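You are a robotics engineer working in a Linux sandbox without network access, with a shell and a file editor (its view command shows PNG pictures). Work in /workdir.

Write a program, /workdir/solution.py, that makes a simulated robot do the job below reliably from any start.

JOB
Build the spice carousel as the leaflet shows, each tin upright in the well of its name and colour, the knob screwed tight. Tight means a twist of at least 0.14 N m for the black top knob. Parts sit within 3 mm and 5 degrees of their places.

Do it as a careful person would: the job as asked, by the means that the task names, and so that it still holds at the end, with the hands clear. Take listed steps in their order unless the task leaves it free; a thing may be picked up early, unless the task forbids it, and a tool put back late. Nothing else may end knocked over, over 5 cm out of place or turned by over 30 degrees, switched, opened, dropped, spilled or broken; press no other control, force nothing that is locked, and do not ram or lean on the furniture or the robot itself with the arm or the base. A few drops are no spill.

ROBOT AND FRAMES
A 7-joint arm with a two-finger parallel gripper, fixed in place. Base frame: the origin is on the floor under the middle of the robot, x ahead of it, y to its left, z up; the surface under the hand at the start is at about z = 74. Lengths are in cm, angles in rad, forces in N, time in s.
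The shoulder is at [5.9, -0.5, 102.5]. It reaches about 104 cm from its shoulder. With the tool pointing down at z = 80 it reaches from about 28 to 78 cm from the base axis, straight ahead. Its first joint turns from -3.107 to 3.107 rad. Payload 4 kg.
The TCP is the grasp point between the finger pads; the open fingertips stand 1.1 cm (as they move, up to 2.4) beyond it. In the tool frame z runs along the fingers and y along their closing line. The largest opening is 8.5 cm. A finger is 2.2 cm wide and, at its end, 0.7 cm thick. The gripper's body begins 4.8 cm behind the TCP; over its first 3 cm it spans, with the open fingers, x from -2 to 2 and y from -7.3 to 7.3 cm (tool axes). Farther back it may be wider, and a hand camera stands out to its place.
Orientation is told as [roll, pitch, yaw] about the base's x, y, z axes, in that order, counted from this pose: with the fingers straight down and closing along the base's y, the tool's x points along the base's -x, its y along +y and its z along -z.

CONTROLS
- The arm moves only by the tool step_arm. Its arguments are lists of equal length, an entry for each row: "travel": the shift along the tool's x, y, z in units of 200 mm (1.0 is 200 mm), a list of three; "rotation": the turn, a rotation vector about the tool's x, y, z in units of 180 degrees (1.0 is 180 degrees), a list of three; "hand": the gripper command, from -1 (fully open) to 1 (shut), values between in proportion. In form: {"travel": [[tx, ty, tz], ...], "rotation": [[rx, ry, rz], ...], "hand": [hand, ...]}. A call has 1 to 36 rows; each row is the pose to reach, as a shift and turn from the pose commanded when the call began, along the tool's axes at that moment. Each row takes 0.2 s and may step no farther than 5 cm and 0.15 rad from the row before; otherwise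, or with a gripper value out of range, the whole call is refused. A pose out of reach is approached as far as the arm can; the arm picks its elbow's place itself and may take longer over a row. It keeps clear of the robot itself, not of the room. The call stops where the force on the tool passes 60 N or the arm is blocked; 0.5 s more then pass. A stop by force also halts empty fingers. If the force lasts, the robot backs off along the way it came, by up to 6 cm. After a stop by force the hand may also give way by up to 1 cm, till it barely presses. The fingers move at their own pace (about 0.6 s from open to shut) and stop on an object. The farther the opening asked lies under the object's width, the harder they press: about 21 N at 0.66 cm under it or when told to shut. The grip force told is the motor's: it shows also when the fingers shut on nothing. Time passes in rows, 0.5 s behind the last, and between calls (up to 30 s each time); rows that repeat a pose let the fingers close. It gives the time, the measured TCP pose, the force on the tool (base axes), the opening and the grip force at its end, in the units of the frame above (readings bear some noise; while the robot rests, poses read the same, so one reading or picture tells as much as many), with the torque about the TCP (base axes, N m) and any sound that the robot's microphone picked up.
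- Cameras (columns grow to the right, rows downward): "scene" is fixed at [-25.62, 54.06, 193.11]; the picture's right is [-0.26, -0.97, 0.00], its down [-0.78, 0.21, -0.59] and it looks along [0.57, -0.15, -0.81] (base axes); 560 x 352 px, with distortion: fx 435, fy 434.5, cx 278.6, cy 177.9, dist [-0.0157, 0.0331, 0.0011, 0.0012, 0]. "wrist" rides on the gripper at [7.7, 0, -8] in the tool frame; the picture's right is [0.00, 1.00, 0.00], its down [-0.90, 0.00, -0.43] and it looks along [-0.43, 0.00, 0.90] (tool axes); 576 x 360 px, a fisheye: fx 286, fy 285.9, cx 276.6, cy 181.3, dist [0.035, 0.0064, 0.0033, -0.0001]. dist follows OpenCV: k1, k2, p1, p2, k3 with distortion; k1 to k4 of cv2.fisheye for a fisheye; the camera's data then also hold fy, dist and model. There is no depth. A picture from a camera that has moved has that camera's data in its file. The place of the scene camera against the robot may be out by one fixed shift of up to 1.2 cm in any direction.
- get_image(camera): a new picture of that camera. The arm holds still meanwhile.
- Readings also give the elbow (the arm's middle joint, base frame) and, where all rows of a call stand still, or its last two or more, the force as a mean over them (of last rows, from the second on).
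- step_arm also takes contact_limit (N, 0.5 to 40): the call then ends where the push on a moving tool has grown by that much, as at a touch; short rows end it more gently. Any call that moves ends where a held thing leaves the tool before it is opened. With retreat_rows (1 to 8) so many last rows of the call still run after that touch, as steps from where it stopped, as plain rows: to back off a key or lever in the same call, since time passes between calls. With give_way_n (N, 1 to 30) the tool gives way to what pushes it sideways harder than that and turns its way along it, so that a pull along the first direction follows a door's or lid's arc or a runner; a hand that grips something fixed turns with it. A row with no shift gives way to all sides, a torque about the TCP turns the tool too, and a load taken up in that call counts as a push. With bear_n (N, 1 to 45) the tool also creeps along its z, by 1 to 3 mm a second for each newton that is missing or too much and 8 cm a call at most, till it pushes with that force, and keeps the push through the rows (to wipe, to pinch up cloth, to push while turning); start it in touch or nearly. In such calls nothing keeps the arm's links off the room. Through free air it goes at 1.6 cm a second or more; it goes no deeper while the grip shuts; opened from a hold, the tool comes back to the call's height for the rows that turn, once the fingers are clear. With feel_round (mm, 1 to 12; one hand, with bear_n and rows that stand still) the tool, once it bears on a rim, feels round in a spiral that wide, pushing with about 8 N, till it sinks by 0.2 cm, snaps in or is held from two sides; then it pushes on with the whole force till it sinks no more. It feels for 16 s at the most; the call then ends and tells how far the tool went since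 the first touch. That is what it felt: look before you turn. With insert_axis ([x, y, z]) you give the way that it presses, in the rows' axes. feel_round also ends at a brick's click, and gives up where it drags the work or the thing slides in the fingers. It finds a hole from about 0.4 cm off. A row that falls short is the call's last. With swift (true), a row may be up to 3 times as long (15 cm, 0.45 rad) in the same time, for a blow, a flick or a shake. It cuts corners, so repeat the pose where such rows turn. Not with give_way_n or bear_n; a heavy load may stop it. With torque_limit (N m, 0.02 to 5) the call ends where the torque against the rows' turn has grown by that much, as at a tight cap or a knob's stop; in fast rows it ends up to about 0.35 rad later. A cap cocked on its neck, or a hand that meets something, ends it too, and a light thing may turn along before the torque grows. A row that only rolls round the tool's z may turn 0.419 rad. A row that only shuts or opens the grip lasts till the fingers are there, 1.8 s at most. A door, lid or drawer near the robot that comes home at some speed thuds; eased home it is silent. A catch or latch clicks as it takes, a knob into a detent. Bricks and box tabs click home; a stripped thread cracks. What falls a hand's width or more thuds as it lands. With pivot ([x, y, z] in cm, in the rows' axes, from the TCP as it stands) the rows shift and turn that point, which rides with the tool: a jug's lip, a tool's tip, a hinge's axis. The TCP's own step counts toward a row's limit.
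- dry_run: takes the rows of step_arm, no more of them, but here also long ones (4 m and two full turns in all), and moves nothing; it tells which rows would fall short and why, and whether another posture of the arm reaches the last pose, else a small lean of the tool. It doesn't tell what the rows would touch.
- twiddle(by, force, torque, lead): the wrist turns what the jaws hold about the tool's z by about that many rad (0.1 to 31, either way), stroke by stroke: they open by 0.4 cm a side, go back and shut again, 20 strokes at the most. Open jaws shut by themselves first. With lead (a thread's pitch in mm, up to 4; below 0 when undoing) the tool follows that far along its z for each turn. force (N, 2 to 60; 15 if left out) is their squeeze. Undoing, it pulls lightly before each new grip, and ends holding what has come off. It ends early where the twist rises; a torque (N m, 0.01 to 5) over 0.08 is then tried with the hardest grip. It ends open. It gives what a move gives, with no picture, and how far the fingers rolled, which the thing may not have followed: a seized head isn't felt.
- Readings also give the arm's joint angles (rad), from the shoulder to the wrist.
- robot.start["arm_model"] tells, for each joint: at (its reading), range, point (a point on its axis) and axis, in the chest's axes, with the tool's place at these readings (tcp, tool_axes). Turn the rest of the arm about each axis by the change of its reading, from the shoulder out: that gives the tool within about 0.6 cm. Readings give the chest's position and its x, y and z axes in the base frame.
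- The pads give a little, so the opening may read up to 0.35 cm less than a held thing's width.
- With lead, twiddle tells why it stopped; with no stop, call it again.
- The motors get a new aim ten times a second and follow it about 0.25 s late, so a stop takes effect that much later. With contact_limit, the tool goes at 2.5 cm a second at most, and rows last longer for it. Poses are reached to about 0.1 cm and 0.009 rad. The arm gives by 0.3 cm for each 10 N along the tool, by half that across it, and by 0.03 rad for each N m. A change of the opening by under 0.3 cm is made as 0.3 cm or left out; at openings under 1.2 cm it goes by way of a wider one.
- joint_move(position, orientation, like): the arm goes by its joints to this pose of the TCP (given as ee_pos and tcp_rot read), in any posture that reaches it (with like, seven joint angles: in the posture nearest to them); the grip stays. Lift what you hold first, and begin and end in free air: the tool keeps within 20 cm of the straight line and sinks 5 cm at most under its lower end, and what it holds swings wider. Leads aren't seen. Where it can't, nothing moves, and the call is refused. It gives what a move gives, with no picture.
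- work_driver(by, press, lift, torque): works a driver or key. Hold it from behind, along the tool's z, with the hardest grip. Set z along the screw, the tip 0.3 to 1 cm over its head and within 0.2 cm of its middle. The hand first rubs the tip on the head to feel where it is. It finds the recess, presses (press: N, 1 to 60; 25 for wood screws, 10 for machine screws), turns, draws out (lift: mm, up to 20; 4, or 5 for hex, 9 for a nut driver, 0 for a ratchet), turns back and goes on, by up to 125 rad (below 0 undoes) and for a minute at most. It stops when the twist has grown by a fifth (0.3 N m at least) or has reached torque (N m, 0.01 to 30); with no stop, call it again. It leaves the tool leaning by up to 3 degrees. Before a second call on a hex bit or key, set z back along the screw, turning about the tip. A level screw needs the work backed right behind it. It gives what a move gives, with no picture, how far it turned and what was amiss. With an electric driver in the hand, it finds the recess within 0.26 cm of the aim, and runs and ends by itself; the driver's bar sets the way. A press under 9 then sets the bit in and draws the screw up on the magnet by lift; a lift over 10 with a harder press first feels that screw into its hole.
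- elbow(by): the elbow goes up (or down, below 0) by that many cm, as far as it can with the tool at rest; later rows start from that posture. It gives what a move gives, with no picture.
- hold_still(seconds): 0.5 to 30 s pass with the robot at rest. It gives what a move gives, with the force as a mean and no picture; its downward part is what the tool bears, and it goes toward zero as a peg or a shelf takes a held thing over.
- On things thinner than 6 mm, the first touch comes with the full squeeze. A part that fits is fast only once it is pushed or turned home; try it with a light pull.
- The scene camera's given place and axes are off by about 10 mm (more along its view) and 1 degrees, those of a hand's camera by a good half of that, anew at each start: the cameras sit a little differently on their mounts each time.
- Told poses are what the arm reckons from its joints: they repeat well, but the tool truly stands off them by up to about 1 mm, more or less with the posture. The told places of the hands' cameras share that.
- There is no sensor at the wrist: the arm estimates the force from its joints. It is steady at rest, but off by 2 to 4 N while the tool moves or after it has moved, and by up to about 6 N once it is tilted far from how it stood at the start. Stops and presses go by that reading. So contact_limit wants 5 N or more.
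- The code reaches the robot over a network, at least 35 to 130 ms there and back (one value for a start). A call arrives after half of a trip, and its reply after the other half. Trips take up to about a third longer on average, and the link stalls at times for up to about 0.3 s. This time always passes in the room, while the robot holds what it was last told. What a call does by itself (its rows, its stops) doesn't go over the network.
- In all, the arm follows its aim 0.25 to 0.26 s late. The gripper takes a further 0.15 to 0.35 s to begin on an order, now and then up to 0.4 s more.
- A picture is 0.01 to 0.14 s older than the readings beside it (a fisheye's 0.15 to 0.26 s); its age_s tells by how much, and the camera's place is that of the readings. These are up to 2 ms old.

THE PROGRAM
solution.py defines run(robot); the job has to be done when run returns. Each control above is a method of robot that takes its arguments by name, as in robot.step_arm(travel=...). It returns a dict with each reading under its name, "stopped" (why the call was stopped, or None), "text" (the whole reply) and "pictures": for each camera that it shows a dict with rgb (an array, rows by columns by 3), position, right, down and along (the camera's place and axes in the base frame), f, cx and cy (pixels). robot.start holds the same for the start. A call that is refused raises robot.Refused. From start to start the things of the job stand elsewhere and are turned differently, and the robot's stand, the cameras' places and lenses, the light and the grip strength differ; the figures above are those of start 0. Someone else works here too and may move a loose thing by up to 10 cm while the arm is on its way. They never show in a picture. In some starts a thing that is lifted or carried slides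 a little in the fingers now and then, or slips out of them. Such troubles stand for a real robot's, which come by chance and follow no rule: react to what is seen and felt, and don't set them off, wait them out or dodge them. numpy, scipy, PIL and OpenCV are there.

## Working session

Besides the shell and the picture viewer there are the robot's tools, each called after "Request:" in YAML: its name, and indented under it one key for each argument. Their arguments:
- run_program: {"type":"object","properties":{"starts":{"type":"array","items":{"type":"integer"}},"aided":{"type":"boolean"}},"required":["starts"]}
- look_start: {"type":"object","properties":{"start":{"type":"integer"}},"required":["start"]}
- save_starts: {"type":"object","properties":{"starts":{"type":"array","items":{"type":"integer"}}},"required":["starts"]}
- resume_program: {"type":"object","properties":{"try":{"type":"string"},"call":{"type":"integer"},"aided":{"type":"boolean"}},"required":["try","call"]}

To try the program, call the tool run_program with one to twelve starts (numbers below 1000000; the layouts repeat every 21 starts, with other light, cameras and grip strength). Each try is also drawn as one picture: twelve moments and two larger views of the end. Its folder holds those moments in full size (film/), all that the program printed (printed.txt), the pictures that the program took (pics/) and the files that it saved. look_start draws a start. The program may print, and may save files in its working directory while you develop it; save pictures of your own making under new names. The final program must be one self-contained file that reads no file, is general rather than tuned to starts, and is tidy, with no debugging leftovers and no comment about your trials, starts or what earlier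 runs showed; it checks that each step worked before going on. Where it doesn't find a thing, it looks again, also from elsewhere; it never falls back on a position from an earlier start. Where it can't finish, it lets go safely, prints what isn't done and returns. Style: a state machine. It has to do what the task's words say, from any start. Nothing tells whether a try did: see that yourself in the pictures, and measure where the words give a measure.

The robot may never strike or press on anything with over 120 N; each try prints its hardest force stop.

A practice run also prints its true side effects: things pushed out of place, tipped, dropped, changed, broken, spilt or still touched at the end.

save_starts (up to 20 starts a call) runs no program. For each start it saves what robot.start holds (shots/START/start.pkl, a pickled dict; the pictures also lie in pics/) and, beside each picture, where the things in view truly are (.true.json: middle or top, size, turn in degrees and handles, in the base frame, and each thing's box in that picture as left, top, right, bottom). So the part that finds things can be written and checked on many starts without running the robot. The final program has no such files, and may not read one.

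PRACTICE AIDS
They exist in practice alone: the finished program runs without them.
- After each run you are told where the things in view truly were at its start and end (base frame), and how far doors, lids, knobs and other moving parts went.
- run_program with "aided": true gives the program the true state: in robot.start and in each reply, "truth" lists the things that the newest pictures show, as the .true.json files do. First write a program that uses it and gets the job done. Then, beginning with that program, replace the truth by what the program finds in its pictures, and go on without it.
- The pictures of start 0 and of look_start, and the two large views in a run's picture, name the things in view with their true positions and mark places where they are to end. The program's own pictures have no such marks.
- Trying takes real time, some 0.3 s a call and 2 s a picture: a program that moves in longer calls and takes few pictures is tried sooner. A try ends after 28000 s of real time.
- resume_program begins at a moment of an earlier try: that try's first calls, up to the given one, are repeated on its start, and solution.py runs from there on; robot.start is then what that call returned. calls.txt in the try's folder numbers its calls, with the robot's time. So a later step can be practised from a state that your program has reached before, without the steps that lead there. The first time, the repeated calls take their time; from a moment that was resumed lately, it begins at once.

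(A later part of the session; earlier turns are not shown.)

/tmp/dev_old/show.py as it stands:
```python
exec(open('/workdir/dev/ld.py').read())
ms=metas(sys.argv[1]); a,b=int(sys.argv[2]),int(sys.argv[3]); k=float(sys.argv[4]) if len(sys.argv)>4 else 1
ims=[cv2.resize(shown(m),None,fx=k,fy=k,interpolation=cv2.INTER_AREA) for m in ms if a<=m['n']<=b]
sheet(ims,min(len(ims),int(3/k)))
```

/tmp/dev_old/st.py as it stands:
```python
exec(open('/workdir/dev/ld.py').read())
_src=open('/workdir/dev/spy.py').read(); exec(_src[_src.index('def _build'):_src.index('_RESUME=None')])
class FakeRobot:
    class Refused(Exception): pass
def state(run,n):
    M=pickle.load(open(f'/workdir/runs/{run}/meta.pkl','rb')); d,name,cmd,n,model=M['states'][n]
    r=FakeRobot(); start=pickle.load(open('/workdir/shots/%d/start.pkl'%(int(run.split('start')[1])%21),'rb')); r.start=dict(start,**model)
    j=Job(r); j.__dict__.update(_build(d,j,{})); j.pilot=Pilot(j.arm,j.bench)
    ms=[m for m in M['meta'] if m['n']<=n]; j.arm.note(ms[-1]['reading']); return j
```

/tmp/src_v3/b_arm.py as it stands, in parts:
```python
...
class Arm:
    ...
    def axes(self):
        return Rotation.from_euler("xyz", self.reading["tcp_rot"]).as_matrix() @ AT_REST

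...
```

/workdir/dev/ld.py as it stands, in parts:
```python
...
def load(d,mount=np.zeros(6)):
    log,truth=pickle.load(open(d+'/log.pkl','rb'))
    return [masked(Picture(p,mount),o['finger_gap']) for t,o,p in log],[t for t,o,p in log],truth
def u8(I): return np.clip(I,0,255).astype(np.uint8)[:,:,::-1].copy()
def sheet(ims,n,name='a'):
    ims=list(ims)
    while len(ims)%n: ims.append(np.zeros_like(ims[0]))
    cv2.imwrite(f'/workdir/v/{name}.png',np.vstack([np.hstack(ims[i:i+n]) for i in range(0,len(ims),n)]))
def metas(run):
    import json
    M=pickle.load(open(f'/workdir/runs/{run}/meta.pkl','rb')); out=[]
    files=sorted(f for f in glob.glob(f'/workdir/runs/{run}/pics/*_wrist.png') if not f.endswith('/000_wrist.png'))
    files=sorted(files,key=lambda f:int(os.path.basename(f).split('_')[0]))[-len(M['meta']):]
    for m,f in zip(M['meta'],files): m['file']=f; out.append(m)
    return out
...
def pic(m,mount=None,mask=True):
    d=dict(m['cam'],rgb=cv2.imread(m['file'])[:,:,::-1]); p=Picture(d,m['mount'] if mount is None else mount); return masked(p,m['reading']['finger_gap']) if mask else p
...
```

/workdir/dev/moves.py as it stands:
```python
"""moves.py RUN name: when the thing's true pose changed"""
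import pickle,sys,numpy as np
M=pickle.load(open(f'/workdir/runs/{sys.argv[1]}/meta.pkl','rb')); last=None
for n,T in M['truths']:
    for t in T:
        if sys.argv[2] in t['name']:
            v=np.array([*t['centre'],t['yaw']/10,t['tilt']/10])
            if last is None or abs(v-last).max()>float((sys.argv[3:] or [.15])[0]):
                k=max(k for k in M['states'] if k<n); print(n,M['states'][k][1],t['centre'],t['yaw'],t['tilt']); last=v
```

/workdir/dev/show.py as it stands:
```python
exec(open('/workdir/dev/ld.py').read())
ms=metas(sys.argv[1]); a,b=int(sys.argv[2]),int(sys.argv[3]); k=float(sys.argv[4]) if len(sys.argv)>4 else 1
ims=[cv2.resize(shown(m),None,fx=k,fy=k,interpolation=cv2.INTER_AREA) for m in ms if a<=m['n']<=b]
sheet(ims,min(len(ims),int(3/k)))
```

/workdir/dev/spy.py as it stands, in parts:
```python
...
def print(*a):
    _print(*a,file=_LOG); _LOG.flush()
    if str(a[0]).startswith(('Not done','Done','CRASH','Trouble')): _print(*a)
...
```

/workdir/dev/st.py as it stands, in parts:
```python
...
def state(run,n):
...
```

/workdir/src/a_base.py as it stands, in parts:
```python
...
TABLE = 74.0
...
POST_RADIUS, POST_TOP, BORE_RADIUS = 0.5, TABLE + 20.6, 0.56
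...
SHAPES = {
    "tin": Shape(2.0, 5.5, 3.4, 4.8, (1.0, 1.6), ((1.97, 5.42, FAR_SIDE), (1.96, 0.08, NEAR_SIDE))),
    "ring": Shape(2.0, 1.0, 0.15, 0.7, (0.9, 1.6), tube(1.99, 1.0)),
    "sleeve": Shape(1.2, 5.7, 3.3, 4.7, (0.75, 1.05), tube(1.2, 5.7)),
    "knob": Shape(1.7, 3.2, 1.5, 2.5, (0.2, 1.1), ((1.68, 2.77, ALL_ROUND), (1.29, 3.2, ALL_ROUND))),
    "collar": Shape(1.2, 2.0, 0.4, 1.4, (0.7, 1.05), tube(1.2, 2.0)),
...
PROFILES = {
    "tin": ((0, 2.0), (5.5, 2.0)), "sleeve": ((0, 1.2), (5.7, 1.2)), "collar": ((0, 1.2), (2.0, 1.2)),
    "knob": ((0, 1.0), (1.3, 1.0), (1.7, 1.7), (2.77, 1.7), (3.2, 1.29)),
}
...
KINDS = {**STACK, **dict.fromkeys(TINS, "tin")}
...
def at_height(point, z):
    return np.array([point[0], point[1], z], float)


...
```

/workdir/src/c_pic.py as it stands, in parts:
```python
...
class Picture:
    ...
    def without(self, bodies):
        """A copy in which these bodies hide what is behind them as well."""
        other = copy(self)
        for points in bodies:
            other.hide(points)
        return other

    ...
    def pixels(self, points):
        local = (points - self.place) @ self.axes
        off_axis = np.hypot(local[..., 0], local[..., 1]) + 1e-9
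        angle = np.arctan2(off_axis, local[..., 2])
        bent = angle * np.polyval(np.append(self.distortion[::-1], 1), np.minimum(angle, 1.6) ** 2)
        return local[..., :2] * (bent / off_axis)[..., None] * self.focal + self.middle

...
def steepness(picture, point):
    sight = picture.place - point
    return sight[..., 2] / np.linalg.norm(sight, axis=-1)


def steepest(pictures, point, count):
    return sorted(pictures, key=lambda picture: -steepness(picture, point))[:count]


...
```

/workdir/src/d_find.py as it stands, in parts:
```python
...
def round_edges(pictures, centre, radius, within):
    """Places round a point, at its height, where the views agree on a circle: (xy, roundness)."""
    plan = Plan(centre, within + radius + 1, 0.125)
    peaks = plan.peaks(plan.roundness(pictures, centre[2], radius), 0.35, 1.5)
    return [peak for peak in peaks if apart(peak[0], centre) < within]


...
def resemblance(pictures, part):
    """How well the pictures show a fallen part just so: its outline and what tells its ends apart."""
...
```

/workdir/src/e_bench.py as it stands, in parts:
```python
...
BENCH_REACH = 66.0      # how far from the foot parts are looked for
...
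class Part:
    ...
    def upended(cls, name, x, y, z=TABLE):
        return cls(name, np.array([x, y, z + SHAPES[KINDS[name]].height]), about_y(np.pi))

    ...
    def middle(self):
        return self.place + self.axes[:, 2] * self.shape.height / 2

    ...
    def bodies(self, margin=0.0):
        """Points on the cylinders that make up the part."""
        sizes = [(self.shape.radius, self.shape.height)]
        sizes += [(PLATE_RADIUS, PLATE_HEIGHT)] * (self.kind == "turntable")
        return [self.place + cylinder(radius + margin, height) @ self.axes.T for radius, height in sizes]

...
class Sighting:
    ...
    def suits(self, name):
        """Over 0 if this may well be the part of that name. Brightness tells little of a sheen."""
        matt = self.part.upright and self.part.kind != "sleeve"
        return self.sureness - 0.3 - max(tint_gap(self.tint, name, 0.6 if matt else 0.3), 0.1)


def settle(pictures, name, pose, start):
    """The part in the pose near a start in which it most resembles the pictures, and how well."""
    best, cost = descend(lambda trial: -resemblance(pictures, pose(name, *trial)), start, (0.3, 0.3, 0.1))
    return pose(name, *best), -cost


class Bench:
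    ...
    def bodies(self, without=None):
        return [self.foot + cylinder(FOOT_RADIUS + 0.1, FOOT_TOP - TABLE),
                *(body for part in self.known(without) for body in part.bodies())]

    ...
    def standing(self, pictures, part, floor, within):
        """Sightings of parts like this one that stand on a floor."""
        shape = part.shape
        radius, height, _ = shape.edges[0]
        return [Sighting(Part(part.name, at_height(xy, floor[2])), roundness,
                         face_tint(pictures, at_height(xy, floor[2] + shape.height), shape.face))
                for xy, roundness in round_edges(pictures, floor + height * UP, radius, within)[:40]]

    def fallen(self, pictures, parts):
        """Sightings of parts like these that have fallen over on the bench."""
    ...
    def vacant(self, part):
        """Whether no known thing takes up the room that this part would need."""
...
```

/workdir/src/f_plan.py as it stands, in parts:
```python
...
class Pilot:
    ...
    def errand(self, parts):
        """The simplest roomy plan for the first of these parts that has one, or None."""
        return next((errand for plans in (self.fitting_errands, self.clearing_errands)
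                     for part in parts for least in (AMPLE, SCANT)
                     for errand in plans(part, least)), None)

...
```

View /workdir/v/a.png

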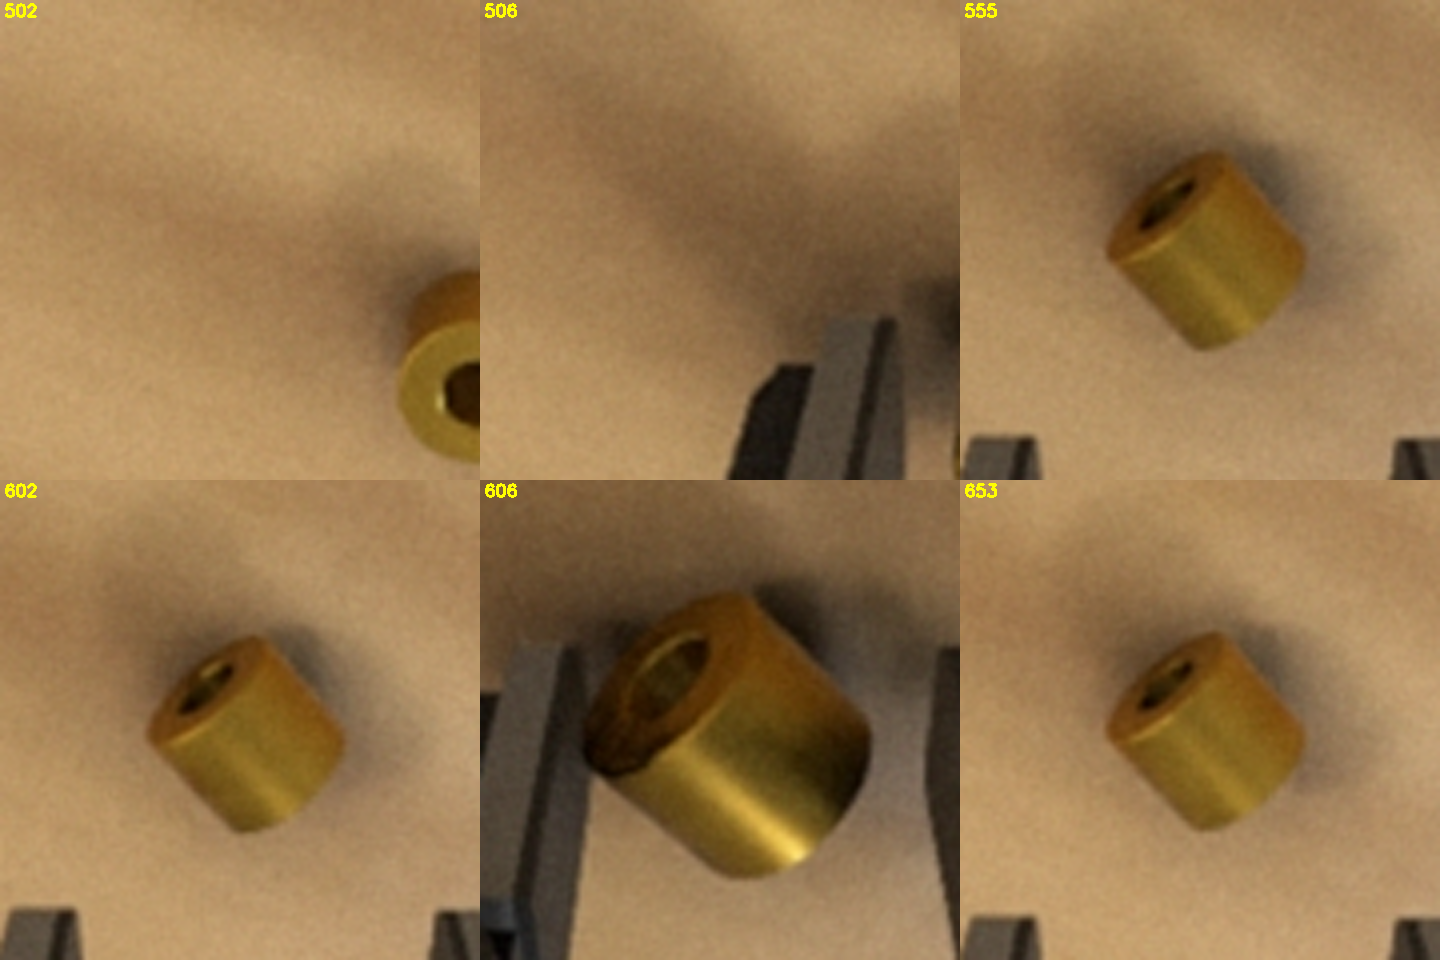

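```bash
cd /workdir && python3 - <<'E'
exec(open('/workdir/dev/st.py').read())
run='028_start118'
M=pickle.load(open(f'/workdir/runs/{run}/meta.pkl','rb'))
print([(k,s[1]) for k,s in M['states'].items() if 495<k<610])
ms={m['n']:m for m in metas(run)}
j=state(run,550); b=j.bench; part=b.parts['collar']; part.place=None
P=[pic(m) for n,m in ms.items() if 510<n<=550]
views=[p.without(b.bodies()) for p in P]
for s in b.standing(views,part,b.foot,BENCH_REACH)+b.fallen(views,[part]):
    if s.suits('collar')>-0.3 and b.vacant(s.part):
        v=steepest(views,s.part.middle,3)
        print(s.part.middle,s.part.axes[:,2],round(s.sureness,2),s.tint,round(s.suits('collar'),2),'res',round(resemblance(v,s.part),2), [round(steepness(x,s.part.middle),2) for x in v])
ims=[]
for p in steepest(P,np.array([16.79,34.9,75]),6):
    c=p.pixels(np.array([16.79,34.9,75.0])).astype(int); I=cv2.copyMakeBorder(u8(p.rgb),30,30,30,30,cv2.BORDER_CONSTANT)
    ims.append(cv2.resize(I[c[1]:c[1]+60,c[0]:c[0]+60],None,fx=5,fy=5,interpolation=cv2.INTER_CUBIC))
sheet(ims,3)
E
```

```text
[(497, 'reach'), (502, 'grasp'), (508, 'recover'), (511, 'survey'), (550, 'reach'), (555, 'recover'), (558, 'survey'), (597, 'reach'), (602, 'grasp'), (606, 'recover'), (609, 'survey')]
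[16.79 34.75 75.  ] [0. 0. 1.] 0.61 [ 0.08 -0.56 -0.54] 0.21 res 0.69 [np.float64(0.99), np.float64(0.99), np.float64(0.87)]
[16.74 34.89 75.2 ] [-0.43  0.9   0.  ] 0.59 [ 0.07 -0.66 -0.59] 0.13 res 0.74 [np.float64(0.99), np.float64(0.99), np.float64(0.87)]
```

View /workdir/v/a.png

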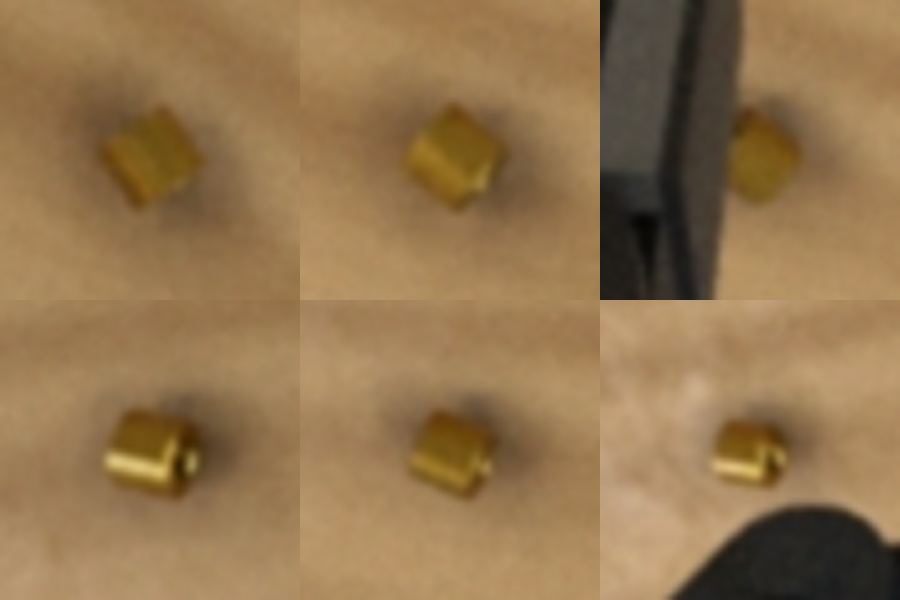

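```bash
cd /workdir && cat > /tmp/t8.py <<'E'
exec(open('/workdir/dev/st.py').read())
import re,collections
S=collections.defaultdict(list)
for run in sorted(os.listdir('runs')):
    if run[:3]<'026': continue
    st=None
    for l in open(f'runs/{run}/log.txt'):
        if l.startswith('== '): st=l.split()[1]
        m=re.match(r'  sight (.*) \[.*\] (\d+) (\d+)',l)
        if m: S[KINDS[m[1]],st].append(int(m[2])/max(int(m[3]),15))
for k in sorted(S): v=np.sort(S[k]); print(k,len(v),v[:12],np.median(v).round(2))
E
python3 /tmp/t8.py; cat dev/h_lay.py dev/h_right.py; ls runs | head -40 | tr '\n' ' '
```

```text
('collar', 'confirm') 22 [0.44 0.47 0.51 0.51 0.52 0.53 0.53 0.54 0.56 0.57 0.58 0.59] 0.58
('collar', 'grasp') 27 [0.4  0.49 0.53 0.54 0.54 0.56 0.68 0.7  0.72 0.75 0.75 0.76] 0.79
('collar', 'reach') 32 [0.29 0.3  0.36 0.36 0.39 0.43 0.49 0.62 0.7  0.79 0.81 0.88] 0.91
('knob', 'confirm') 22 [0.54 0.57 0.58 0.58 0.59 0.59 0.6  0.6  0.61 0.61 0.61 0.63] 0.62
('knob', 'grasp') 30 [0.6  0.73 0.73 0.73 0.75 0.75 0.75 0.76 0.76 0.8  0.8  0.8 ] 0.8
('knob', 'reach') 30 [0.61 0.64 0.65 0.66 0.66 0.67 0.67 0.67 0.67 0.69 0.69 0.7 ] 0.72
('ring', 'confirm') 49 [0.6  0.65 0.69 0.71 0.72 0.74 0.74 0.74 0.76 0.76 0.76 0.76] 0.82
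('ring', 'grasp') 49 [0.43 0.52 0.53 0.64 0.84 0.86 0.86 0.88 0.88 0.88 0.88 0.89] 0.94
('ring', 'reach') 49 [0.87 0.88 0.9  0.91 0.91 0.91 0.92 0.93 0.93 0.93 0.94 0.94] 1.0
('sleeve', 'confirm') 24 [0.52 0.54 0.54 0.55 0.57 0.62 0.63 0.65 0.66 0.67 0.68 0.68] 0.69
('sleeve', 'grasp') 31 [0.16 0.19 0.2  0.55 0.58 0.62 0.63 0.67 0.67 0.68 0.68 0.69] 0.76
('sleeve', 'reach') 33 [0.   0.2  0.62 0.64 0.65 0.65 0.66 0.68 0.68 0.7  0.71 0.71] 0.74
('tin', 'confirm') 293 [0.4  0.47 0.47 0.48 0.49 0.51 0.53 0.54 0.55 0.55 0.57 0.58] 0.79
('tin', 'grasp') 323 [0.38 0.48 0.48 0.5  0.51 0.51 0.52 0.52 0.53 0.53 0.53 0.54] 0.88
('tin', 'reach') 328 [0.   0.   0.   0.   0.   0.58 0.6  0.61 0.62 0.65 0.65 0.65] 0.88
('turntable', 'confirm') 49 [0.57 0.6  0.62 0.62 0.65 0.66 0.66 0.66 0.67 0.67 0.67 0.68] 0.74
('turntable', 'grasp') 50 [0.43 0.45 0.46 0.47 0.53 0.54 0.54 0.55 0.57 0.57 0.58 0.59] 0.65
('turntable', 'reach') 50 [0.55 0.62 0.62 0.62 0.62 0.62 0.62 0.63 0.65 0.66 0.66 0.67] 0.71

# experiment: lay parts down on purpose, then take survey pictures
_todo=['nutmeg','garlic','sumac','mustard','nigella','mace','sleeve','collar','knob']
CARRYING_TILT=3.14
def _HOOK(j,state):
    if state.__name__=='choose':
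        while _todo:
            part=j.bench.parts[_todo.pop(0)]; sh=part.shape; rng=np.random.default_rng(len(_todo))
            places=j.pilot.free_places(part)
            lying=[Part(part.name,p.place+sh.radius*UP-sh.height/2*heading(a),about_z(a)@about_y(np.pi/2)) for p in places[:3] for a in rng.permutation(8)*np.pi/4+.3]
            holds=[Hold.fallen(sh,l) for l in np.radians([60,50,70])]
            e=next(j.pilot.errands(part,lying,holds,SCANT),None)
            print('lay',part.name,e and (e.target.place,e.target.axes[:,2]))
            if e: j.errand=e; return j.reach
        for p in j.bench.known(): print(p.name,p.place,p.axes[:,2])
        b=j.bench
        for u,v in SURVEY: j.look_down(b.foot+about_z(b.along)@[u,v,0])
        for p in b.known():
            if not p.upright:
                for t in (0,2.1,4.2): j.look_down(p.middle+10*heading(t),30)
        return None
    return False

# experiment: go on from a state in which parts lie about, with their places forgotten
_once=[1]
def _HOOK(j,state):
    if _once:
        _once.pop()
        for p in j.bench.known():
            if not p.upright: print('was',p.name,p.place,p.axes[:,2]); p.place=None; p.axes=np.eye(3)
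        j.errand=None; j.doubts=[j.bench.foot]; return j.survey
    return False
003_start0 004_start12 005_start12 006_start12 007_start1 008_start0 008_start1 008_start3 008_start4 008_start7 008_start9 009_start9 010_start9 011_start5 012_start20 013_start1 013_start9 014_start0 014_start3 015_start0 015_start3 016_start0 016_start3 017_start3 017_start4 018_start4 019_start4 020_start4 021_start4 022_start3 022_start4 023_start3 023_start5 024_start3 024_start5 025_start5 026_start3 027_start105 027_start106 027_start107 
```

```bash
cd /workdir && cat > /tmp/t9.py <<'E'
exec(open('/workdir/dev/st.py').read())
import collections, multiprocessing as mp
def stand(name,x,y,z): return Part(name,np.array([x,y,TABLE]))
def hyp(views,name,xy):
    sh=SHAPES[KINDS[name]]
    s=settle(views,name,stand,(*xy,0))[1]
    l=max(settle(views,name,Part.lying,(*xy,a))[1] for a in np.arange(8)*np.pi/4)
    u=settle(views,name,lambda n,x,y,z:Part.upended(n,x,y),(*xy,0))[1] if name=='knob' else 0
    bore=max([0]+[sc for _,sc in round_edges(views,at_height(xy,TABLE+sh.height),BORE_RADIUS,0.6)]) if name in('collar','sleeve') else 0
    return np.array([s,l,u,bore])
def work(run):
    M=pickle.load(open(f'/workdir/runs/{run}/meta.pkl','rb')); ms=metas(run); out=[]; ntin=0
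    for k,s in sorted(M['states'].items()):
        if s[1]!='grasp' and not (s[1]=='recover'): continue
        m=[m for m in ms if m['n']<=k][-1]
        if m['state']!='reach': continue
        try: j=state(run,k)
        except Exception as e: continue
        if not j.errand: continue
        p=j.errand.part
        if p.kind not in PROFILES or p.lowest>TABLE+.3: continue
        if p.kind=='tin' and p.upright:
            ntin+=1
            if ntin%6: continue
        close=pic(m).without(j.bench.bodies(p.name))
        sv=[x for x in ms if x['n']<=k and x['state']=='survey'][-12:]
        P=steepest([pic(x,j.mount).without(j.bench.bodies(p.name)) for x in sv],p.middle,3)
        out.append((p.kind,p.upright,run,k,hyp([close],p.name,p.middle[:2]),hyp(P,p.name,p.middle[:2])))
    return out
runs=[r for r in sorted(os.listdir('runs')) if r[:3] in('026','028')]
with mp.Pool(8) as pool: R=sum(pool.map(work,runs),[])
for r in sorted(R,key=lambda r:r[:2]): print(*r)
E
nproc; time python3 /tmp/t9.py 2>&1 | grep -v leaflet
```

```text
2
collar False 026_start3 904 [0.62 0.77 0.   0.  ] [0.69 0.85 0.   0.4 ]
collar False 026_start3 921 [0.74 0.85 0.   0.  ] [0.19 0.72 0.   0.  ]
collar True 026_start3 943 [0.72 0.6  0.   0.82] [0.64 0.57 0.   0.  ]
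collar True 028_start110 510 [0.79 0.64 0.   0.82] [0.79 0.66 0.   0.91]
collar True 028_start111 526 [0.78 0.64 0.   0.86] [0.73 0.64 0.   0.84]
collar True 028_start117 486 [0.73 0.61 0.   0.8 ] [0.7  0.58 0.   0.88]
collar True 028_start118 502 [0.76 0.63 0.   0.9 ] [0.76 0.7  0.   0.83]
collar True 028_start118 555 [0.62 0.76 0.   0.  ] [0.69 0.78 0.   0.  ]
collar True 028_start118 602 [0.65 0.77 0.   0.  ] [0.7  0.79 0.   0.  ]
collar True 028_start118 653 [0.63 0.77 0.   0.  ] [0.67 0.8  0.   0.  ]
collar True 028_start118 700 [0.62 0.76 0.   0.  ] [0.69 0.77 0.   0.  ]
collar True 028_start118 747 [0.63 0.77 0.   0.  ] [0.74 0.8  0.   0.  ]
collar True 028_start119 451 [0.83 0.64 0.   0.84] [0.81 0.68 0.   0.79]
collar True 028_start120 537 [0.82 0.66 0.   0.86] [0.75 0.68 0.   0.86]
collar True 028_start120 590 [0.82 0.65 0.   0.87] [0.82 0.72 0.   0.79]
collar True 028_start121 512 [0.8  0.61 0.   0.8 ] [0.77 0.7  0.   0.79]
collar True 028_start122 571 [0.73 0.65 0.   0.78] [0.7  0.6  0.   0.86]
collar True 028_start123 455 [0.74 0.63 0.   0.84] [0.71 0.63 0.   0.84]
collar True 028_start124 480 [0.78 0.66 0.   0.85] [0.8  0.71 0.   0.86]
collar True 028_start125 443 [0.79 0.57 0.   0.93] [0.74 0.69 0.   0.72]
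collar True 028_start132 573 [0.78 0.66 0.   0.84] [0.86 0.74 0.   0.81]
knob False 026_start3 966 [0.58 0.83 0.73 0.  ] [0.73 0.81 0.73 0.  ]
knob True 026_start3 986 [0.83 0.73 0.74 0.  ] [0.33 0.73 0.34 0.  ]
knob True 028_start110 533 [0.87 0.78 0.75 0.  ] [0.88 0.82 0.85 0.  ]
knob True 028_start111 549 [0.83 0.72 0.82 0.  ] [0.86 0.8  0.78 0.  ]
knob True 028_start111 566 [0.84 0.71 0.77 0.  ] [0.36 0.38 0.36 0.  ]
knob True 028_start117 509 [0.85 0.68 0.76 0.  ] [0.88 0.8  0.75 0.  ]
knob True 028_start119 474 [0.85 0.72 0.77 0.  ] [0.85 0.76 0.67 0.  ]
knob True 028_start120 613 [0.81 0.76 0.74 0.  ] [0.87 0.81 0.82 0.  ]
knob True 028_start121 535 [0.86 0.72 0.77 0.  ] [0.88 0.8  0.83 0.  ]
knob True 028_start122 594 [0.83 0.71 0.77 0.  ] [0.87 0.82 0.81 0.  ]
knob True 028_start123 478 [0.82 0.69 0.67 0.  ] [0.86 0.75 0.65 0.  ]
knob True 028_start123 495 [0.84 0.7  0.72 0.  ] [0.26 0.26 0.26 0.  ]
knob True 028_start124 503 [0.84 0.71 0.75 0.  ] [0.84 0.78 0.71 0.  ]
knob True 028_start125 466 [0.83 0.71 0.76 0.  ] [0.83 0.77 0.74 0.  ]
knob True 028_start132 596 [0.85 0.75 0.82 0.  ] [0.87 0.81 0.85 0.  ]
knob True 028_start132 613 [0.86 0.71 0.78 0.  ] [0.35 0.37 0.36 0.  ]
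sleeve False 026_start3 577 [0.4  0.47 0.   0.  ] [0.49 0.75 0.   0.  ]
sleeve True 026_start3 597 [0.67 0.4  0.   0.78] [0.19 0.21 0.   0.  ]
sleeve True 028_start110 285 [0.71 0.38 0.   0.89] [0.66 0.45 0.   0.83]
sleeve True 028_start111 240 [0.68 0.38 0.   0.79] [0.62 0.43 0.   0.88]
sleeve True 028_start117 278 [0.68 0.42 0.   0.78] [0.61 0.45 0.   0.72]
sleeve True 028_start118 291 [0.64 0.42 0.   0.82] [0.68 0.52 0.   0.88]
sleeve True 028_start119 238 [0.75 0.65 0.   0.83] [0.73 0.48 0.   0.8 ]
sleeve True 028_start120 293 [0.72 0.46 0.   0.87] [0.7  0.48 0.   0.82]
sleeve True 028_start121 247 [0.77 0.4  0.   0.87] [0.71 0.47 0.   0.82]
sleeve True 028_start121 301 [0.76 0.42 0.   0.87] [0.7  0.49 0.   0.88]
sleeve True 028_start122 286 [0.64 0.37 0.   0.82] [0.59 0.58 0.   0.83]
sleeve True 028_start123 242 [0.69 0.37 0.   0.85] [0.65 0.46 0.   0.84]
sleeve True 028_start124 252 [0.79 0.48 0.   0.82] [0.66 0.58 0.   0.87]
sleeve True 028_start125 235 [0.76 0.42 0.   0.89] [0.67 0.5  0.   0.84]
sleeve True 028_start132 293 [0.76 0.44 0.   0.84] [0.65 0.49 0.   0.77]
tin False 026_start3 367 [0.33 0.65 0.   0.  ] [0.46 0.78 0.   0.  ]
tin False 026_start3 414 [0.41 0.54 0.   0.  ] [0.46 0.68 0.   0.  ]
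tin False 026_start3 662 [0.31 0.42 0.   0.  ] [0.48 0.71 0.   0.  ]
tin False 026_start3 702 [0.43 0.62 0.   0.  ] [0.57 0.85 0.   0.  ]
tin False 026_start3 719 [0.4  0.81 0.   0.  ] [0.49 0.53 0.   0.  ]
tin False 026_start3 763 [0.3  0.51 0.   0.  ] [0.38 0.86 0.   0.  ]
tin False 026_start3 851 [0.39 0.56 0.   0.  ] [0.44 0.82 0.   0.  ]
tin True 026_start3 523 [0.71 0.43 0.   0.  ] [0.67 0.47 0.   0.  ]
tin True 026_start3 829 [0.71 0.4  0.   0.  ] [0.67 0.45 0.   0.  ]
tin True 028_start110 232 [0.8  0.54 0.   0.  ] [0.73 0.5  0.   0.  ]
tin True 028_start110 435 [0.75 0.53 0.   0.  ] [0.7  0.55 0.   0.  ]
tin True 028_start111 207 [0.75 0.51 0.   0.  ] [0.68 0.46 0.   0.  ]
tin True 028_start111 451 [0.68 0.42 0.   0.  ] [0.57 0.43 0.   0.  ]
tin True 028_start117 247 [0.77 0.5  0.   0.  ] [0.69 0.52 0.   0.  ]
tin True 028_start117 453 [0.66 0.5  0.   0.  ] [0.67 0.52 0.   0.  ]
tin True 028_start118 238 [0.68 0.42 0.   0.  ] [0.71 0.47 0.   0.  ]
tin True 028_start118 449 [0.67 0.41 0.   0.  ] [0.63 0.44 0.   0.  ]
tin True 028_start119 206 [0.8  0.53 0.   0.  ] [0.72 0.54 0.   0.  ]
tin True 028_start119 419 [0.82 0.52 0.   0.  ] [0.7  0.48 0.   0.  ]
tin True 028_start120 261 [0.8  0.54 0.   0.  ] [0.7  0.46 0.   0.  ]
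tin True 028_start120 462 [0.7  0.46 0.   0.  ] [0.34 0.51 0.   0.  ]
tin True 028_start121 216 [0.83 0.57 0.   0.  ] [0.71 0.5  0.   0.  ]
tin True 028_start121 481 [0.71 0.51 0.   0.  ] [0.71 0.46 0.   0.  ]
tin True 028_start122 232 [0.66 0.49 0.   0.  ] [0.69 0.55 0.   0.  ]
tin True 028_start122 477 [0.75 0.54 0.   0.  ] [0.69 0.53 0.   0.  ]
tin True 028_start123 209 [0.76 0.44 0.   0.  ] [0.68 0.44 0.   0.  ]
tin True 028_start123 423 [0.76 0.46 0.   0.  ] [0.72 0.44 0.   0.  ]
tin True 028_start124 199 [0.75 0.59 0.   0.  ] [0.72 0.5  0.   0.  ]
tin True 028_start124 409 [0.79 0.51 0.   0.  ] [0.64 0.51 0.   0.  ]
tin True 028_start125 203 [0.66 0.51 0.   0.  ] [0.65 0.55 0.   0.  ]
tin True 028_start125 411 [0.79 0.52 0.   0.  ] [0.68 0.54 0.   0.  ]
tin True 028_start132 237 [0.71 0.52 0.   0.  ] [0.72 0.49 0.   0.  ]
tin True 028_start132 476 [0.78 0.58 0.   0.  ] [0.72 0.47 0.   0.  ]
real	1m3.554s
user	1m30.820s
sys	0m3.366s
```

```bash
cd /workdir && grep -n -A22 "== carry after #5[0-9] " runs/028_start117/log.txt | cut -c1-200 | head -50; python3 dev/moves.py 028_start117 "ring" | head; echo; grep -n -B14 -A40 "did not come to rest" runs/028_start121/log.txt | cut -c1-220
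```

```text
44:== carry after #52 ('first ring', 55, '') 136s
45-   #53 joint_move  t109 [ 37.95 -51.04  93.43] F [-1.4 -0.5 -2. ] gap 3.87 
46-   #54 joint_move  t112 [53.62 -4.51 98.98] F [ 0.1 -1.9  1. ] gap 3.87 
47-   #56 picture
48-  hold first ring [ 0.04 -0.12  0.  ] 50 87
49-  carousel [0. 0. 0.] 0 0
50-== thread after #57 ('first ring', 55, '') 146s
51-   #58 step_arm {'contact_limit': 6} t116 [53.59 -4.45 96.97] F [-0.3 -1.   2.9] gap 3.87 stopped in row 7: TOUCH
52-   #59 step_arm {'bear_n': 8, 'feel_round': 5} t136 [53.99 -3.57 88.95] F [ 1.2 -0.9  1.1] gap 3.87 mean force: [-0.21, -0.68, 5.91] | the tool went since the first touch: [0.38, 0.87, -7.99]
53-   #60 step_arm {'contact_limit': 9} t141 [54.   -3.59 78.82] F [ 0.  -0.4  3.4] gap 3.87 stopped in row 19: TOUCH
54-  seated -0.03
55-== confirm after #62 ('first ring', 55, '') 192s
56-   #64 picture
57-  sight first ring [-0.02 -0.01  0.  ] 78 91
58-  carousel [0.27 0.94 0.  ] 35 36
59-  off [-0.02 -0.01  0.  ] [0.4  0.92 0.  ]
60-Trouble in confirm: the first ring has not stayed in its place.
61-== recover after #64 ('first ring', 55, '') 195s
62-== survey after #67  198s
63-   #68 joint_move  t155 [ 72.32 -13.83 116.87] F [ 1.3 -0.6 -0.8] gap 5.6 
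64-   #69 joint_move  t159 [ 46.83  -0.09 103.84] F [-0.6 -1.3 -0.6] gap 5.6 
65-   #71 picture
66-   #72 joint_move  t162 [ 52.46 -19.04 103.91] F [-0.6 -1.5 -0.1] gap 5.6 
1 find_foot [36.1, 25.2, 74.5] 56.0 0
306 grasp [36.1, 25.2, 82.5] 56.0 0
307 carry [36.2, 25.1, 97.5] 56.0 0
308 carry [54.5, -2.9, 97.2] -41.0 0
311 carry [54.3, -2.8, 96.6] -41.0 0
312 thread [54.4, -2.8, 93.9] -42.0 3
313 thread [54.3, -2.9, 87.4] -44.0 1

67-== grasp after #71 ('pale', 50, '') 197s
68-   #73 step_arm {'contact_limit': 7} t159 [39.35 54.14 78.29] F [-0.2 -1.  -1.1] gap 3.87 
69-   #75 picture
70-  sight pale [-0.04  0.02  0.01] 154 215
71-== carry after #77 ('pale', 50, '') 207s
72-   #78 joint_move  t166 [ 36.28  49.   101.36] F [ 0.1  0.1 -4.1] gap 2.6 
73-   #79 joint_move  t167 [ 55.06  41.08 100.95] F [-1.1 -1.8 -4.5] gap 2.6 
74-   #81 picture
75-  hold pale [0.08 0.06 0.01] 140 227
76-  carousel [0. 0. 0.] 0 0
77-== thread after #82 ('pale', 50, '') 218s
78-   #83 step_arm {'contact_limit': 6} t174 [55.06 41.18 97.06] F [-0.4 -1.  -4.5] gap 2.6 
79-   #84 step_arm {'contact_limit': 9} t180 [55.05 41.22 83.45] F [-3.6 -1.3 -3.9] gap 2.6 stopped in row 25: TOUCH
80-  seated 1.63
81:Trouble in thread: the pale did not come to rest on its seat.
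82-== recover after #84 ('pale', 50, '') 233s
83-== carry after #86 ('pale', 50, '') 238s
84-   #87 joint_move  t185 [ 55.1   41.12 100.91] F [ 0.2 -0.7 -2.4] gap 2.6 
85-   #89 picture
86-  hold pale [ 0.02 -0.03  0.  ] 135 227
87-  carousel [0. 0. 0.] 0 0
88-== thread after #90 ('pale', 50, '') 244s
89-   #91 step_arm {'contact_limit': 6} t192 [55.08 41.15 97.07] F [-0.4 -1.2 -1.7] gap 2.6 
90-   #92 step_arm {'contact_limit': 9} t199 [55.07 41.19 81.78] F [-0.4 -1.6 -1.7] gap 2.6 stopped in row 29: TOUCH
91-  seated -0.04
92-== confirm after #94 ('pale', 50, '') 264s
93-   #96 picture
94-  sight pale [ 0.01 -0.02  0.  ] 105 150
95-  off [ 0.01 -0.02  0.  ] [-0.02  0.02  0.  ]
96-== choose after #96  266s
97-== reach after #96 ('caraway', 10, '') 266s
98-   #98 joint_move  t212 [80.87 11.77 87.83] F [ 0.5 -0.3 -1.3] gap 5.49 
99-   #101 picture
100-  sight caraway [-0.13 -0.16 -0.  ] 43 48
101-== grasp after #101 ('caraway', 10, '') 274s
102-   #103 step_arm {'contact_limit': 7} t218 [80.73 11.59 79.82] F [ 0.9 -2.  -0.7] gap 5.49 
103-   #105 picture
104-  sight caraway [-0.01 -0.02 -0.  ] 38 48
105-== carry after #107 ('caraway', 10, '') 283s
106-   #108 joint_move  t228 [61.14 37.97 91.1 ] F [ 0.5 -0.1 -0.9] gap 3.93 
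107-   #110 picture
108-  hold caraway [0.08 0.08 0.  ] 29 48
109-  carousel [ 0.1   0.06 -0.  ] 185 364
110-  wells [0.28 0.81 0.85 0.83 0.93 0.79]
111-== seat_tin after #111 ('caraway', 10, '') 293s
112-   #112 step_arm {'contact_limit': 7} t233 [61.15 37.93 85.86] F [ 0.5 -0.3 -1. ] gap 3.93 
113-   #113 step_arm {'contact_limit': 6} t235 [61.18 37.95 83.9 ] F [-0.5 -1.1 -0.2] gap 3.93 stopped in row 10: TOUCH
114-  seated 0.03
115-== confirm after #115 ('caraway', 10, '') 301s
116-   #117 picture
117-  sight caraway [-0.04 -0.01 -0.  ] 35 49
118-  carousel [-0.06 -0.    0.01] 176 344
119-  wells [0.12 0.81 0.83 0.81 0.95 0.85]
120-  off [-0.04 -0.01  0.  ] [ 0.02 -0.04  0.  ]
121-== choose after #117  304s
```

```bash
cd /workdir && python3 dev/moves.py 028_start117 "foot" 0.1| head; python3 dev/moves.py 028_start117 "base" 0.1| head -5; sed -n 1,43p runs/028_start117/log.txt | cut -c1-200 | grep -v picture; python3 dev/show.py 028_start117 4 16 0.75
```

```text
1 find_foot [54.3, -2.8, 84.3] -96.0 0
== find_foot after #0  0s
   #2 joint_move  t10 [ 46.59  -8.62 117.87] F [ 0.2 -0.7  0. ] gap 8.51 
== calibrate after #4  9s
   #5 joint_move  t18 [ 56.58  -9.82 104.98] F [ 1.  -2.1 -0.2] gap 8.51 
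   #8 joint_move  t33 [ 57.5    1.32 105.03] F [-1.6 -2.  -2.1] gap 8.51 
   #11 joint_move  t41 [ 49.26  -3.53 103.89] F [-1.6 -1.2 -0.6] gap 8.51 
calibrated 0.32 [-0.48  0.05  1.78  0.01 -0.01 -0.01] [53.95 -3.77 -0.54 -0.01  0.06  0.02] [np.float64(0.13), np.float64(0.7), np.float64(0.57), np.float64(0.14)]
  leaflet 0.9385102058847987 [ 71.95 -12.27  -1.54]
== survey after #13  34s
   #14 joint_move  t45 [ 55.46 -21.82 103.83] F [-0.8 -1.8 -1.6] gap 8.51 
   #17 joint_move  t48 [ 61.75 -42.64 103.85] F [-1.1 -0.7 -1.5] gap 8.51 
   #20 joint_move  t52 [ 37.63 -42.64 103.93] F [ 0.1 -1.3  0.2] gap 8.51 
   #23 joint_move  t54 [ 34.01 -21.55 103.9 ] F [ 0.5 -1.9 -0.5] gap 8.51 
   #26 joint_move  t57 [ 34.71  -4.   104.24] F [-1.3 -2.4 -0.4] gap 8.51 
   #29 joint_move  t60 [ 32.26  13.56 103.84] F [ 0.  -2.6  0.4] gap 8.51 
   #32 joint_move  t64 [ 34.71  34.18 103.85] F [-1.3 -2.3  0.1] gap 8.51 
   #35 joint_move  t68 [ 58.79  35.95 103.85] F [-2.1 -0.8 -0.1] gap 8.51 
   #38 joint_move  t71 [ 53.95  14.91 103.92] F [-0.3 -1.6 -0.3] gap 8.51 
  leaflet 0.926246711888111 [ 71.45 -11.77  -1.54]
  survey [] [('first ring', array([ 38.7, -50.9,  74. ]), array([0., 0., 1.]))]
== choose after #40  103s
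== reach after #40 ('first ring', 55, '') 106s
   #42 joint_move  t92 [ 77.99 -38.05 108.31] F [ 1.2 -1.6  0.6] gap 5.41 
   #43 joint_move  t96 [ 37.96 -51.3   84.39] F [ 1.3 -0.8  0.2] gap 5.44 
  sight first ring [-0.02  0.08 -0.  ] 82 88
== grasp after #46 ('first ring', 55, '') 126s
   #48 step_arm {'contact_limit': 7} t103 [ 37.93 -51.11  76.32] F [-0.7 -0.2  1.9] gap 5.41 
  sight first ring [-0.03  0.01  0.  ] 82 86
```

```bash
cd /workdir && for r in $(ls runs | grep -E '^02[78]'); do echo -n "$r "; grep -m1 ^calibrated runs/$r/log.txt | sed 's/\[np.*//' | tr -d '\n'; python3 dev/moves.py $r foot 5 | head -1; done
```

```text
027_start105 calibrated 0.27206839484207673 0.9612605571746826 [ 0.52 -0.   -0.15  0.01 -0.01 -0.  ] [58.17 33.91  0.03  0.    0.05  0.01] {('pale', 0): (np.float64(0.13466594833490333), np.float64(2.849035289502181)), ('pale', 1): (np.float64(0.6692477423256434), np.float64(2.88965727958405)), ('dark', 0): (np.float64(0.5751781286508869), np.float64(-0.2925573640876129)), ('dark', 1): (np.float64(0.08379614319787758), np.float64(2.88965727958405))}1 find_foot [58.1, 34.0, 84.3] 145.0 0
027_start106 calibrated 0.21680409208749696 0.9585430026054382 [ 0.09 -0.34  0.08 -0.   -0.01 -0.  ] [ 42.36 -23.86   0.     0.     0.06   0.02] {('pale', 0): (np.float64(0.08343048595501971), np.float64(1.3551062801177238)), ('pale', 1): (np.float64(0.6636691189467786), np.float64(1.2531953726493859)), ('dark', 0): (np.float64(0.5741013025889868), np.float64(1.3551062801177238)), ('dark', 1): (np.float64(0.10105767504205061), np.float64(1.2531953726493859))}1 find_foot [42.4, -23.9, 84.3] -48.0 0
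027_start107 calibrated 0.2723773856456934 0.9403448104858398 [-0.45  0.11 -0.65  0.    0.01  0.01] [54.5  37.64  0.04  0.02  0.06  0.05] {('pale', 0): (np.float64(0.09967694030170744), np.float64(2.7700436454592747)), ('pale', 1): (np.float64(0.673661538896064), np.float64(2.881496728190532)), ('dark', 0): (np.float64(0.5715350716979362), np.float64(-0.3715490081305193)), ('dark', 1): (np.float64(0.14882697727503616), np.float64(2.881496728190532))}1 find_foot [54.5, 37.7, 84.3] -39.0 0
027_start108 calibrated 0.25204832558818696 0.9838693737983704 [ 0.4   0.21  1.08 -0.   -0.01  0.01] [43.29 19.71  0.   -0.04  0.07  0.  ] {('pale', 0): (np.float64(0.12019271123622409), np.float64(2.9221079471604776)), ('pale', 1): (np.float64(0.6360783243666224), np.float64(-2.347462618958326)), ('dark', 0): (np.float64(0.5664988214819221), np.float64(1.8749103959638793)), ('dark', 1): (np.float64(0.1204958072060469), np.float64(2.888525137024663))}1 find_foot [43.3, 19.8, 84.3] -40.0 0
027_start109 calibrated 0.2617803499981696 0.9732510447502136 [-0.25  0.07 -0.31 -0.   -0.   -0.  ] [58.22 33.25  0.03  0.01  0.05  0.05] {('pale', 0): (np.float64(0.17176151441376666), np.float64(2.878748403806002)), ('pale', 1): (np.float64(0.6628836843596217), np.float64(2.8786398104150352)), ('dark', 0): (np.float64(0.5705644394903797), np.float64(1.8315508526094035)), ('dark', 1): (np.float64(0.15453295861801175), np.float64(2.8786398104150352))}1 find_foot [58.2, 33.3, 84.3] 48.0 0
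027_start110 calibrated 0.23145929303967228 0.9592066407203674 [ 0.1  -0.21 -0.89 -0.    0.    0.01] [49.76 19.7   0.   -0.    0.08  0.  ] {('pale', 0): (np.float64(0.08511982743098705), np.float64(2.898657932342261)), ('pale', 1): (np.float64(0.6527010418099078), np.float64(2.839864543013814)), ('dark', 0): (np.float64(0.5773307126272479), np.float64(-0.2429347212475319)), ('dark', 1): (np.float64(0.12066789199467383), np.float64(2.839864543013814))}1 find_foot [49.7, 19.8, 84.3] 136.0 0
027_start111 calibrated 0.26142991727614695 0.9451429843902588 [ 0.3  -0.18 -0.04 -0.   -0.   -0.  ] [50.74 28.94  0.02 -0.01  0.05  0.02] {('pale', 0): (np.float64(0.0879610451560401), np.float64(2.9152625433434327)), ('pale', 1): (np.float64(0.6591366451406063), np.float64(2.9093565904513703)), ('dark', 0): (np.float64(0.5739186589196986), np.float64(2.9152625433434327)), ('dark', 1): (np.float64(0.10445335132296386), np.float64(2.9093565904513703))}1 find_foot [50.8, 29.0, 84.3] -44.0 0
027_start112 calibrated 0.22497422073579626 0.9415810704231262 [-0.38 -0.26 -0.17 -0.01 -0.   -0.01] [53.36 22.19  0.   -0.    0.07  0.03] {('pale', 0): (np.float64(0.6826190754720028), np.float64(0.4544170470940898)), ('pale', 1): (np.float64(0.12951976173024607), np.float64(1.5182798031304285)), ('dark', 0): (np.float64(0.12149708148292787), np.float64(-0.5927805041025076)), ('dark', 1): (np.float64(0.5658031713991071), np.float64(-1.6233128504593641))}1 find_foot [53.4, 22.3, 84.3] -45.0 0
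027_start113 calibrated 0.24041262540223787 0.9299057126045227 [ 0.14 -0.18 -0.49  0.01  0.01 -0.01] [51.88 35.01  0.02  0.01  0.06  0.02] {('pale', 0): (np.float64(0.14624482898732724), np.float64(2.877324733228569)), ('pale', 1): (np.float64(0.6443714909455539), np.float64(2.9130036466642393)), ('dark', 0): (np.float64(0.5562092563190826), np.float64(1.830127182031971)), ('dark', 1): (np.float64(0.11490148368825932), np.float64(2.9130036466642393))}1 find_foot [51.9, 35.1, 84.3] 130.0 0
027_start114 calibrated 0.23726496429484892 0.9340871572494507 [-0.28  0.09 -0.05  0.01  0.01  0.01] [55.26 31.46  0.04  0.03  0.06  0.05] {('pale', 0): (np.float64(0.09537495808623726), np.float64(2.8892824356953977)), ('pale', 1): (np.float64(0.6669956476481665), np.float64(2.8833460822968515)), ('dark', 0): (np.float64(0.5674530227977409), np.float64(-0.2523102178943959)), ('dark', 1): (np.float64(0.12962597833111764), np.float64(2.8833460822968515))}1 find_foot [55.2, 31.6, 84.3] 33.0 0
027_start115 calibrated 0.2399581950343545 0.9595330953598022 [-0.36 -0.18  0.73  0.01 -0.    0.01] [55.88 31.72  0.04  0.03  0.08  0.02] {('pale', 0): (np.float64(0.6862262953589641), np.float64(2.88015595561086)), ('pale', 1): (np.float64(0.20964604330117795), np.float64(2.681781048019854)), ('dark', 0): (np.float64(0.13950778333551228), np.float64(2.88015595561086)), ('dark', 1): (np.float64(0.5286820793505115), np.float64(2.681781048019854))}1 find_foot [55.8, 31.7, 84.3] -34.0 0
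027_start116 calibrated 0.2563073771364434 0.9298120737075806 [ 0.95 -0.07  0.04  0.01 -0.01 -0.01] [56.2  34.01  0.03  0.01  0.07  0.04] {('pale', 0): (np.float64(0.09514879159796451), np.float64(3.0549954490290263)), ('pale', 1): (np.float64(0.6744243774087559), np.float64(-2.9836500417643053)), ('dark', 0): (np.float64(0.519334846429152), np.float64(3.0549954490290263)), ('dark', 1): (np.float64(0.1535546817444877), np.float64(-2.9836500417643053))}1 find_foot [56.2, 34.1, 84.3] -48.0 0
028_start110 calibrated 0.23 [-0.01 -0.25 -0.84 -0.    0.    0.01] [49.74 19.72 -0.01 -0.02  0.08  0.  ] 1 find_foot [49.7, 19.8, 84.3] 136.0 0
028_start111 calibrated 0.25 [ 0.31 -0.19 -0.03 -0.   -0.   -0.  ] [50.74 28.94  0.01 -0.01  0.06  0.01] 1 find_foot [50.8, 29.0, 84.3] -44.0 0
028_start117 calibrated 0.32 [-0.48  0.05  1.78  0.01 -0.01 -0.01] [53.95 -3.77 -0.54 -0.01  0.06  0.02] 1 find_foot [54.3, -2.8, 84.3] -96.0 0
028_start118 calibrated 0.24 [-0.28 -0.61  0.45  0.    0.01 -0.  ] [54.65 21.83  0.01 -0.01  0.07 -0.01] 1 find_foot [54.7, 21.9, 84.3] -42.0 0
028_start119 calibrated 0.23 [ 0.35  0.1   0.3   0.   -0.    0.  ] [53.89 15.74  0.    0.01  0.07  0.05] 1 find_foot [53.9, 15.8, 84.3] -56.0 0
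028_start120 calibrated 0.23 [-0.3  -0.22 -0.67  0.01  0.   -0.01] [64.09 20.83  0.02 -0.01  0.07  0.05] 1 find_foot [64.1, 20.9, 84.3] 176.0 0
028_start121 calibrated 0.24 [ 0.23  0.02 -0.08 -0.    0.01 -0.01] [55.68 40.28  0.05  0.03  0.07  0.07] 1 find_foot [55.7, 40.2, 84.3] -37.0 0
028_start122 calibrated 0.3 [-0.18 -0.37 -0.32  0.01  0.01 -0.  ] [56.81 31.61  0.04  0.02  0.05  0.05] 1 find_foot [56.7, 31.6, 84.3] -42.0 0
028_start123 calibrated 0.28 [-0.21  0.04  0.97  0.   -0.01 -0.  ] [68.13 23.14  0.05  0.04  0.07  0.06] 1 find_foot [68.0, 23.2, 84.3] -50.0 0
028_start124 calibrated 0.24 [ 0.05  0.    0.55 -0.01  0.    0.01] [62.54 19.85  0.03  0.01  0.07  0.02] 1 find_foot [62.5, 20.0, 84.3] -55.0 0
028_start125 calibrated 0.28 [-0.25  0.4   0.61 -0.    0.   -0.01] [52.59 29.56  0.02  0.02  0.06  0.06] 1 find_foot [52.5, 29.5, 84.3] -46.0 0
028_start132 calibrated 0.25 [-0.    0.3  -0.23 -0.   -0.01  0.01] [50.9  28.95  0.02  0.    0.07  0.04] 1 find_foot [50.8, 29.0, 84.3] -44.0 0
```

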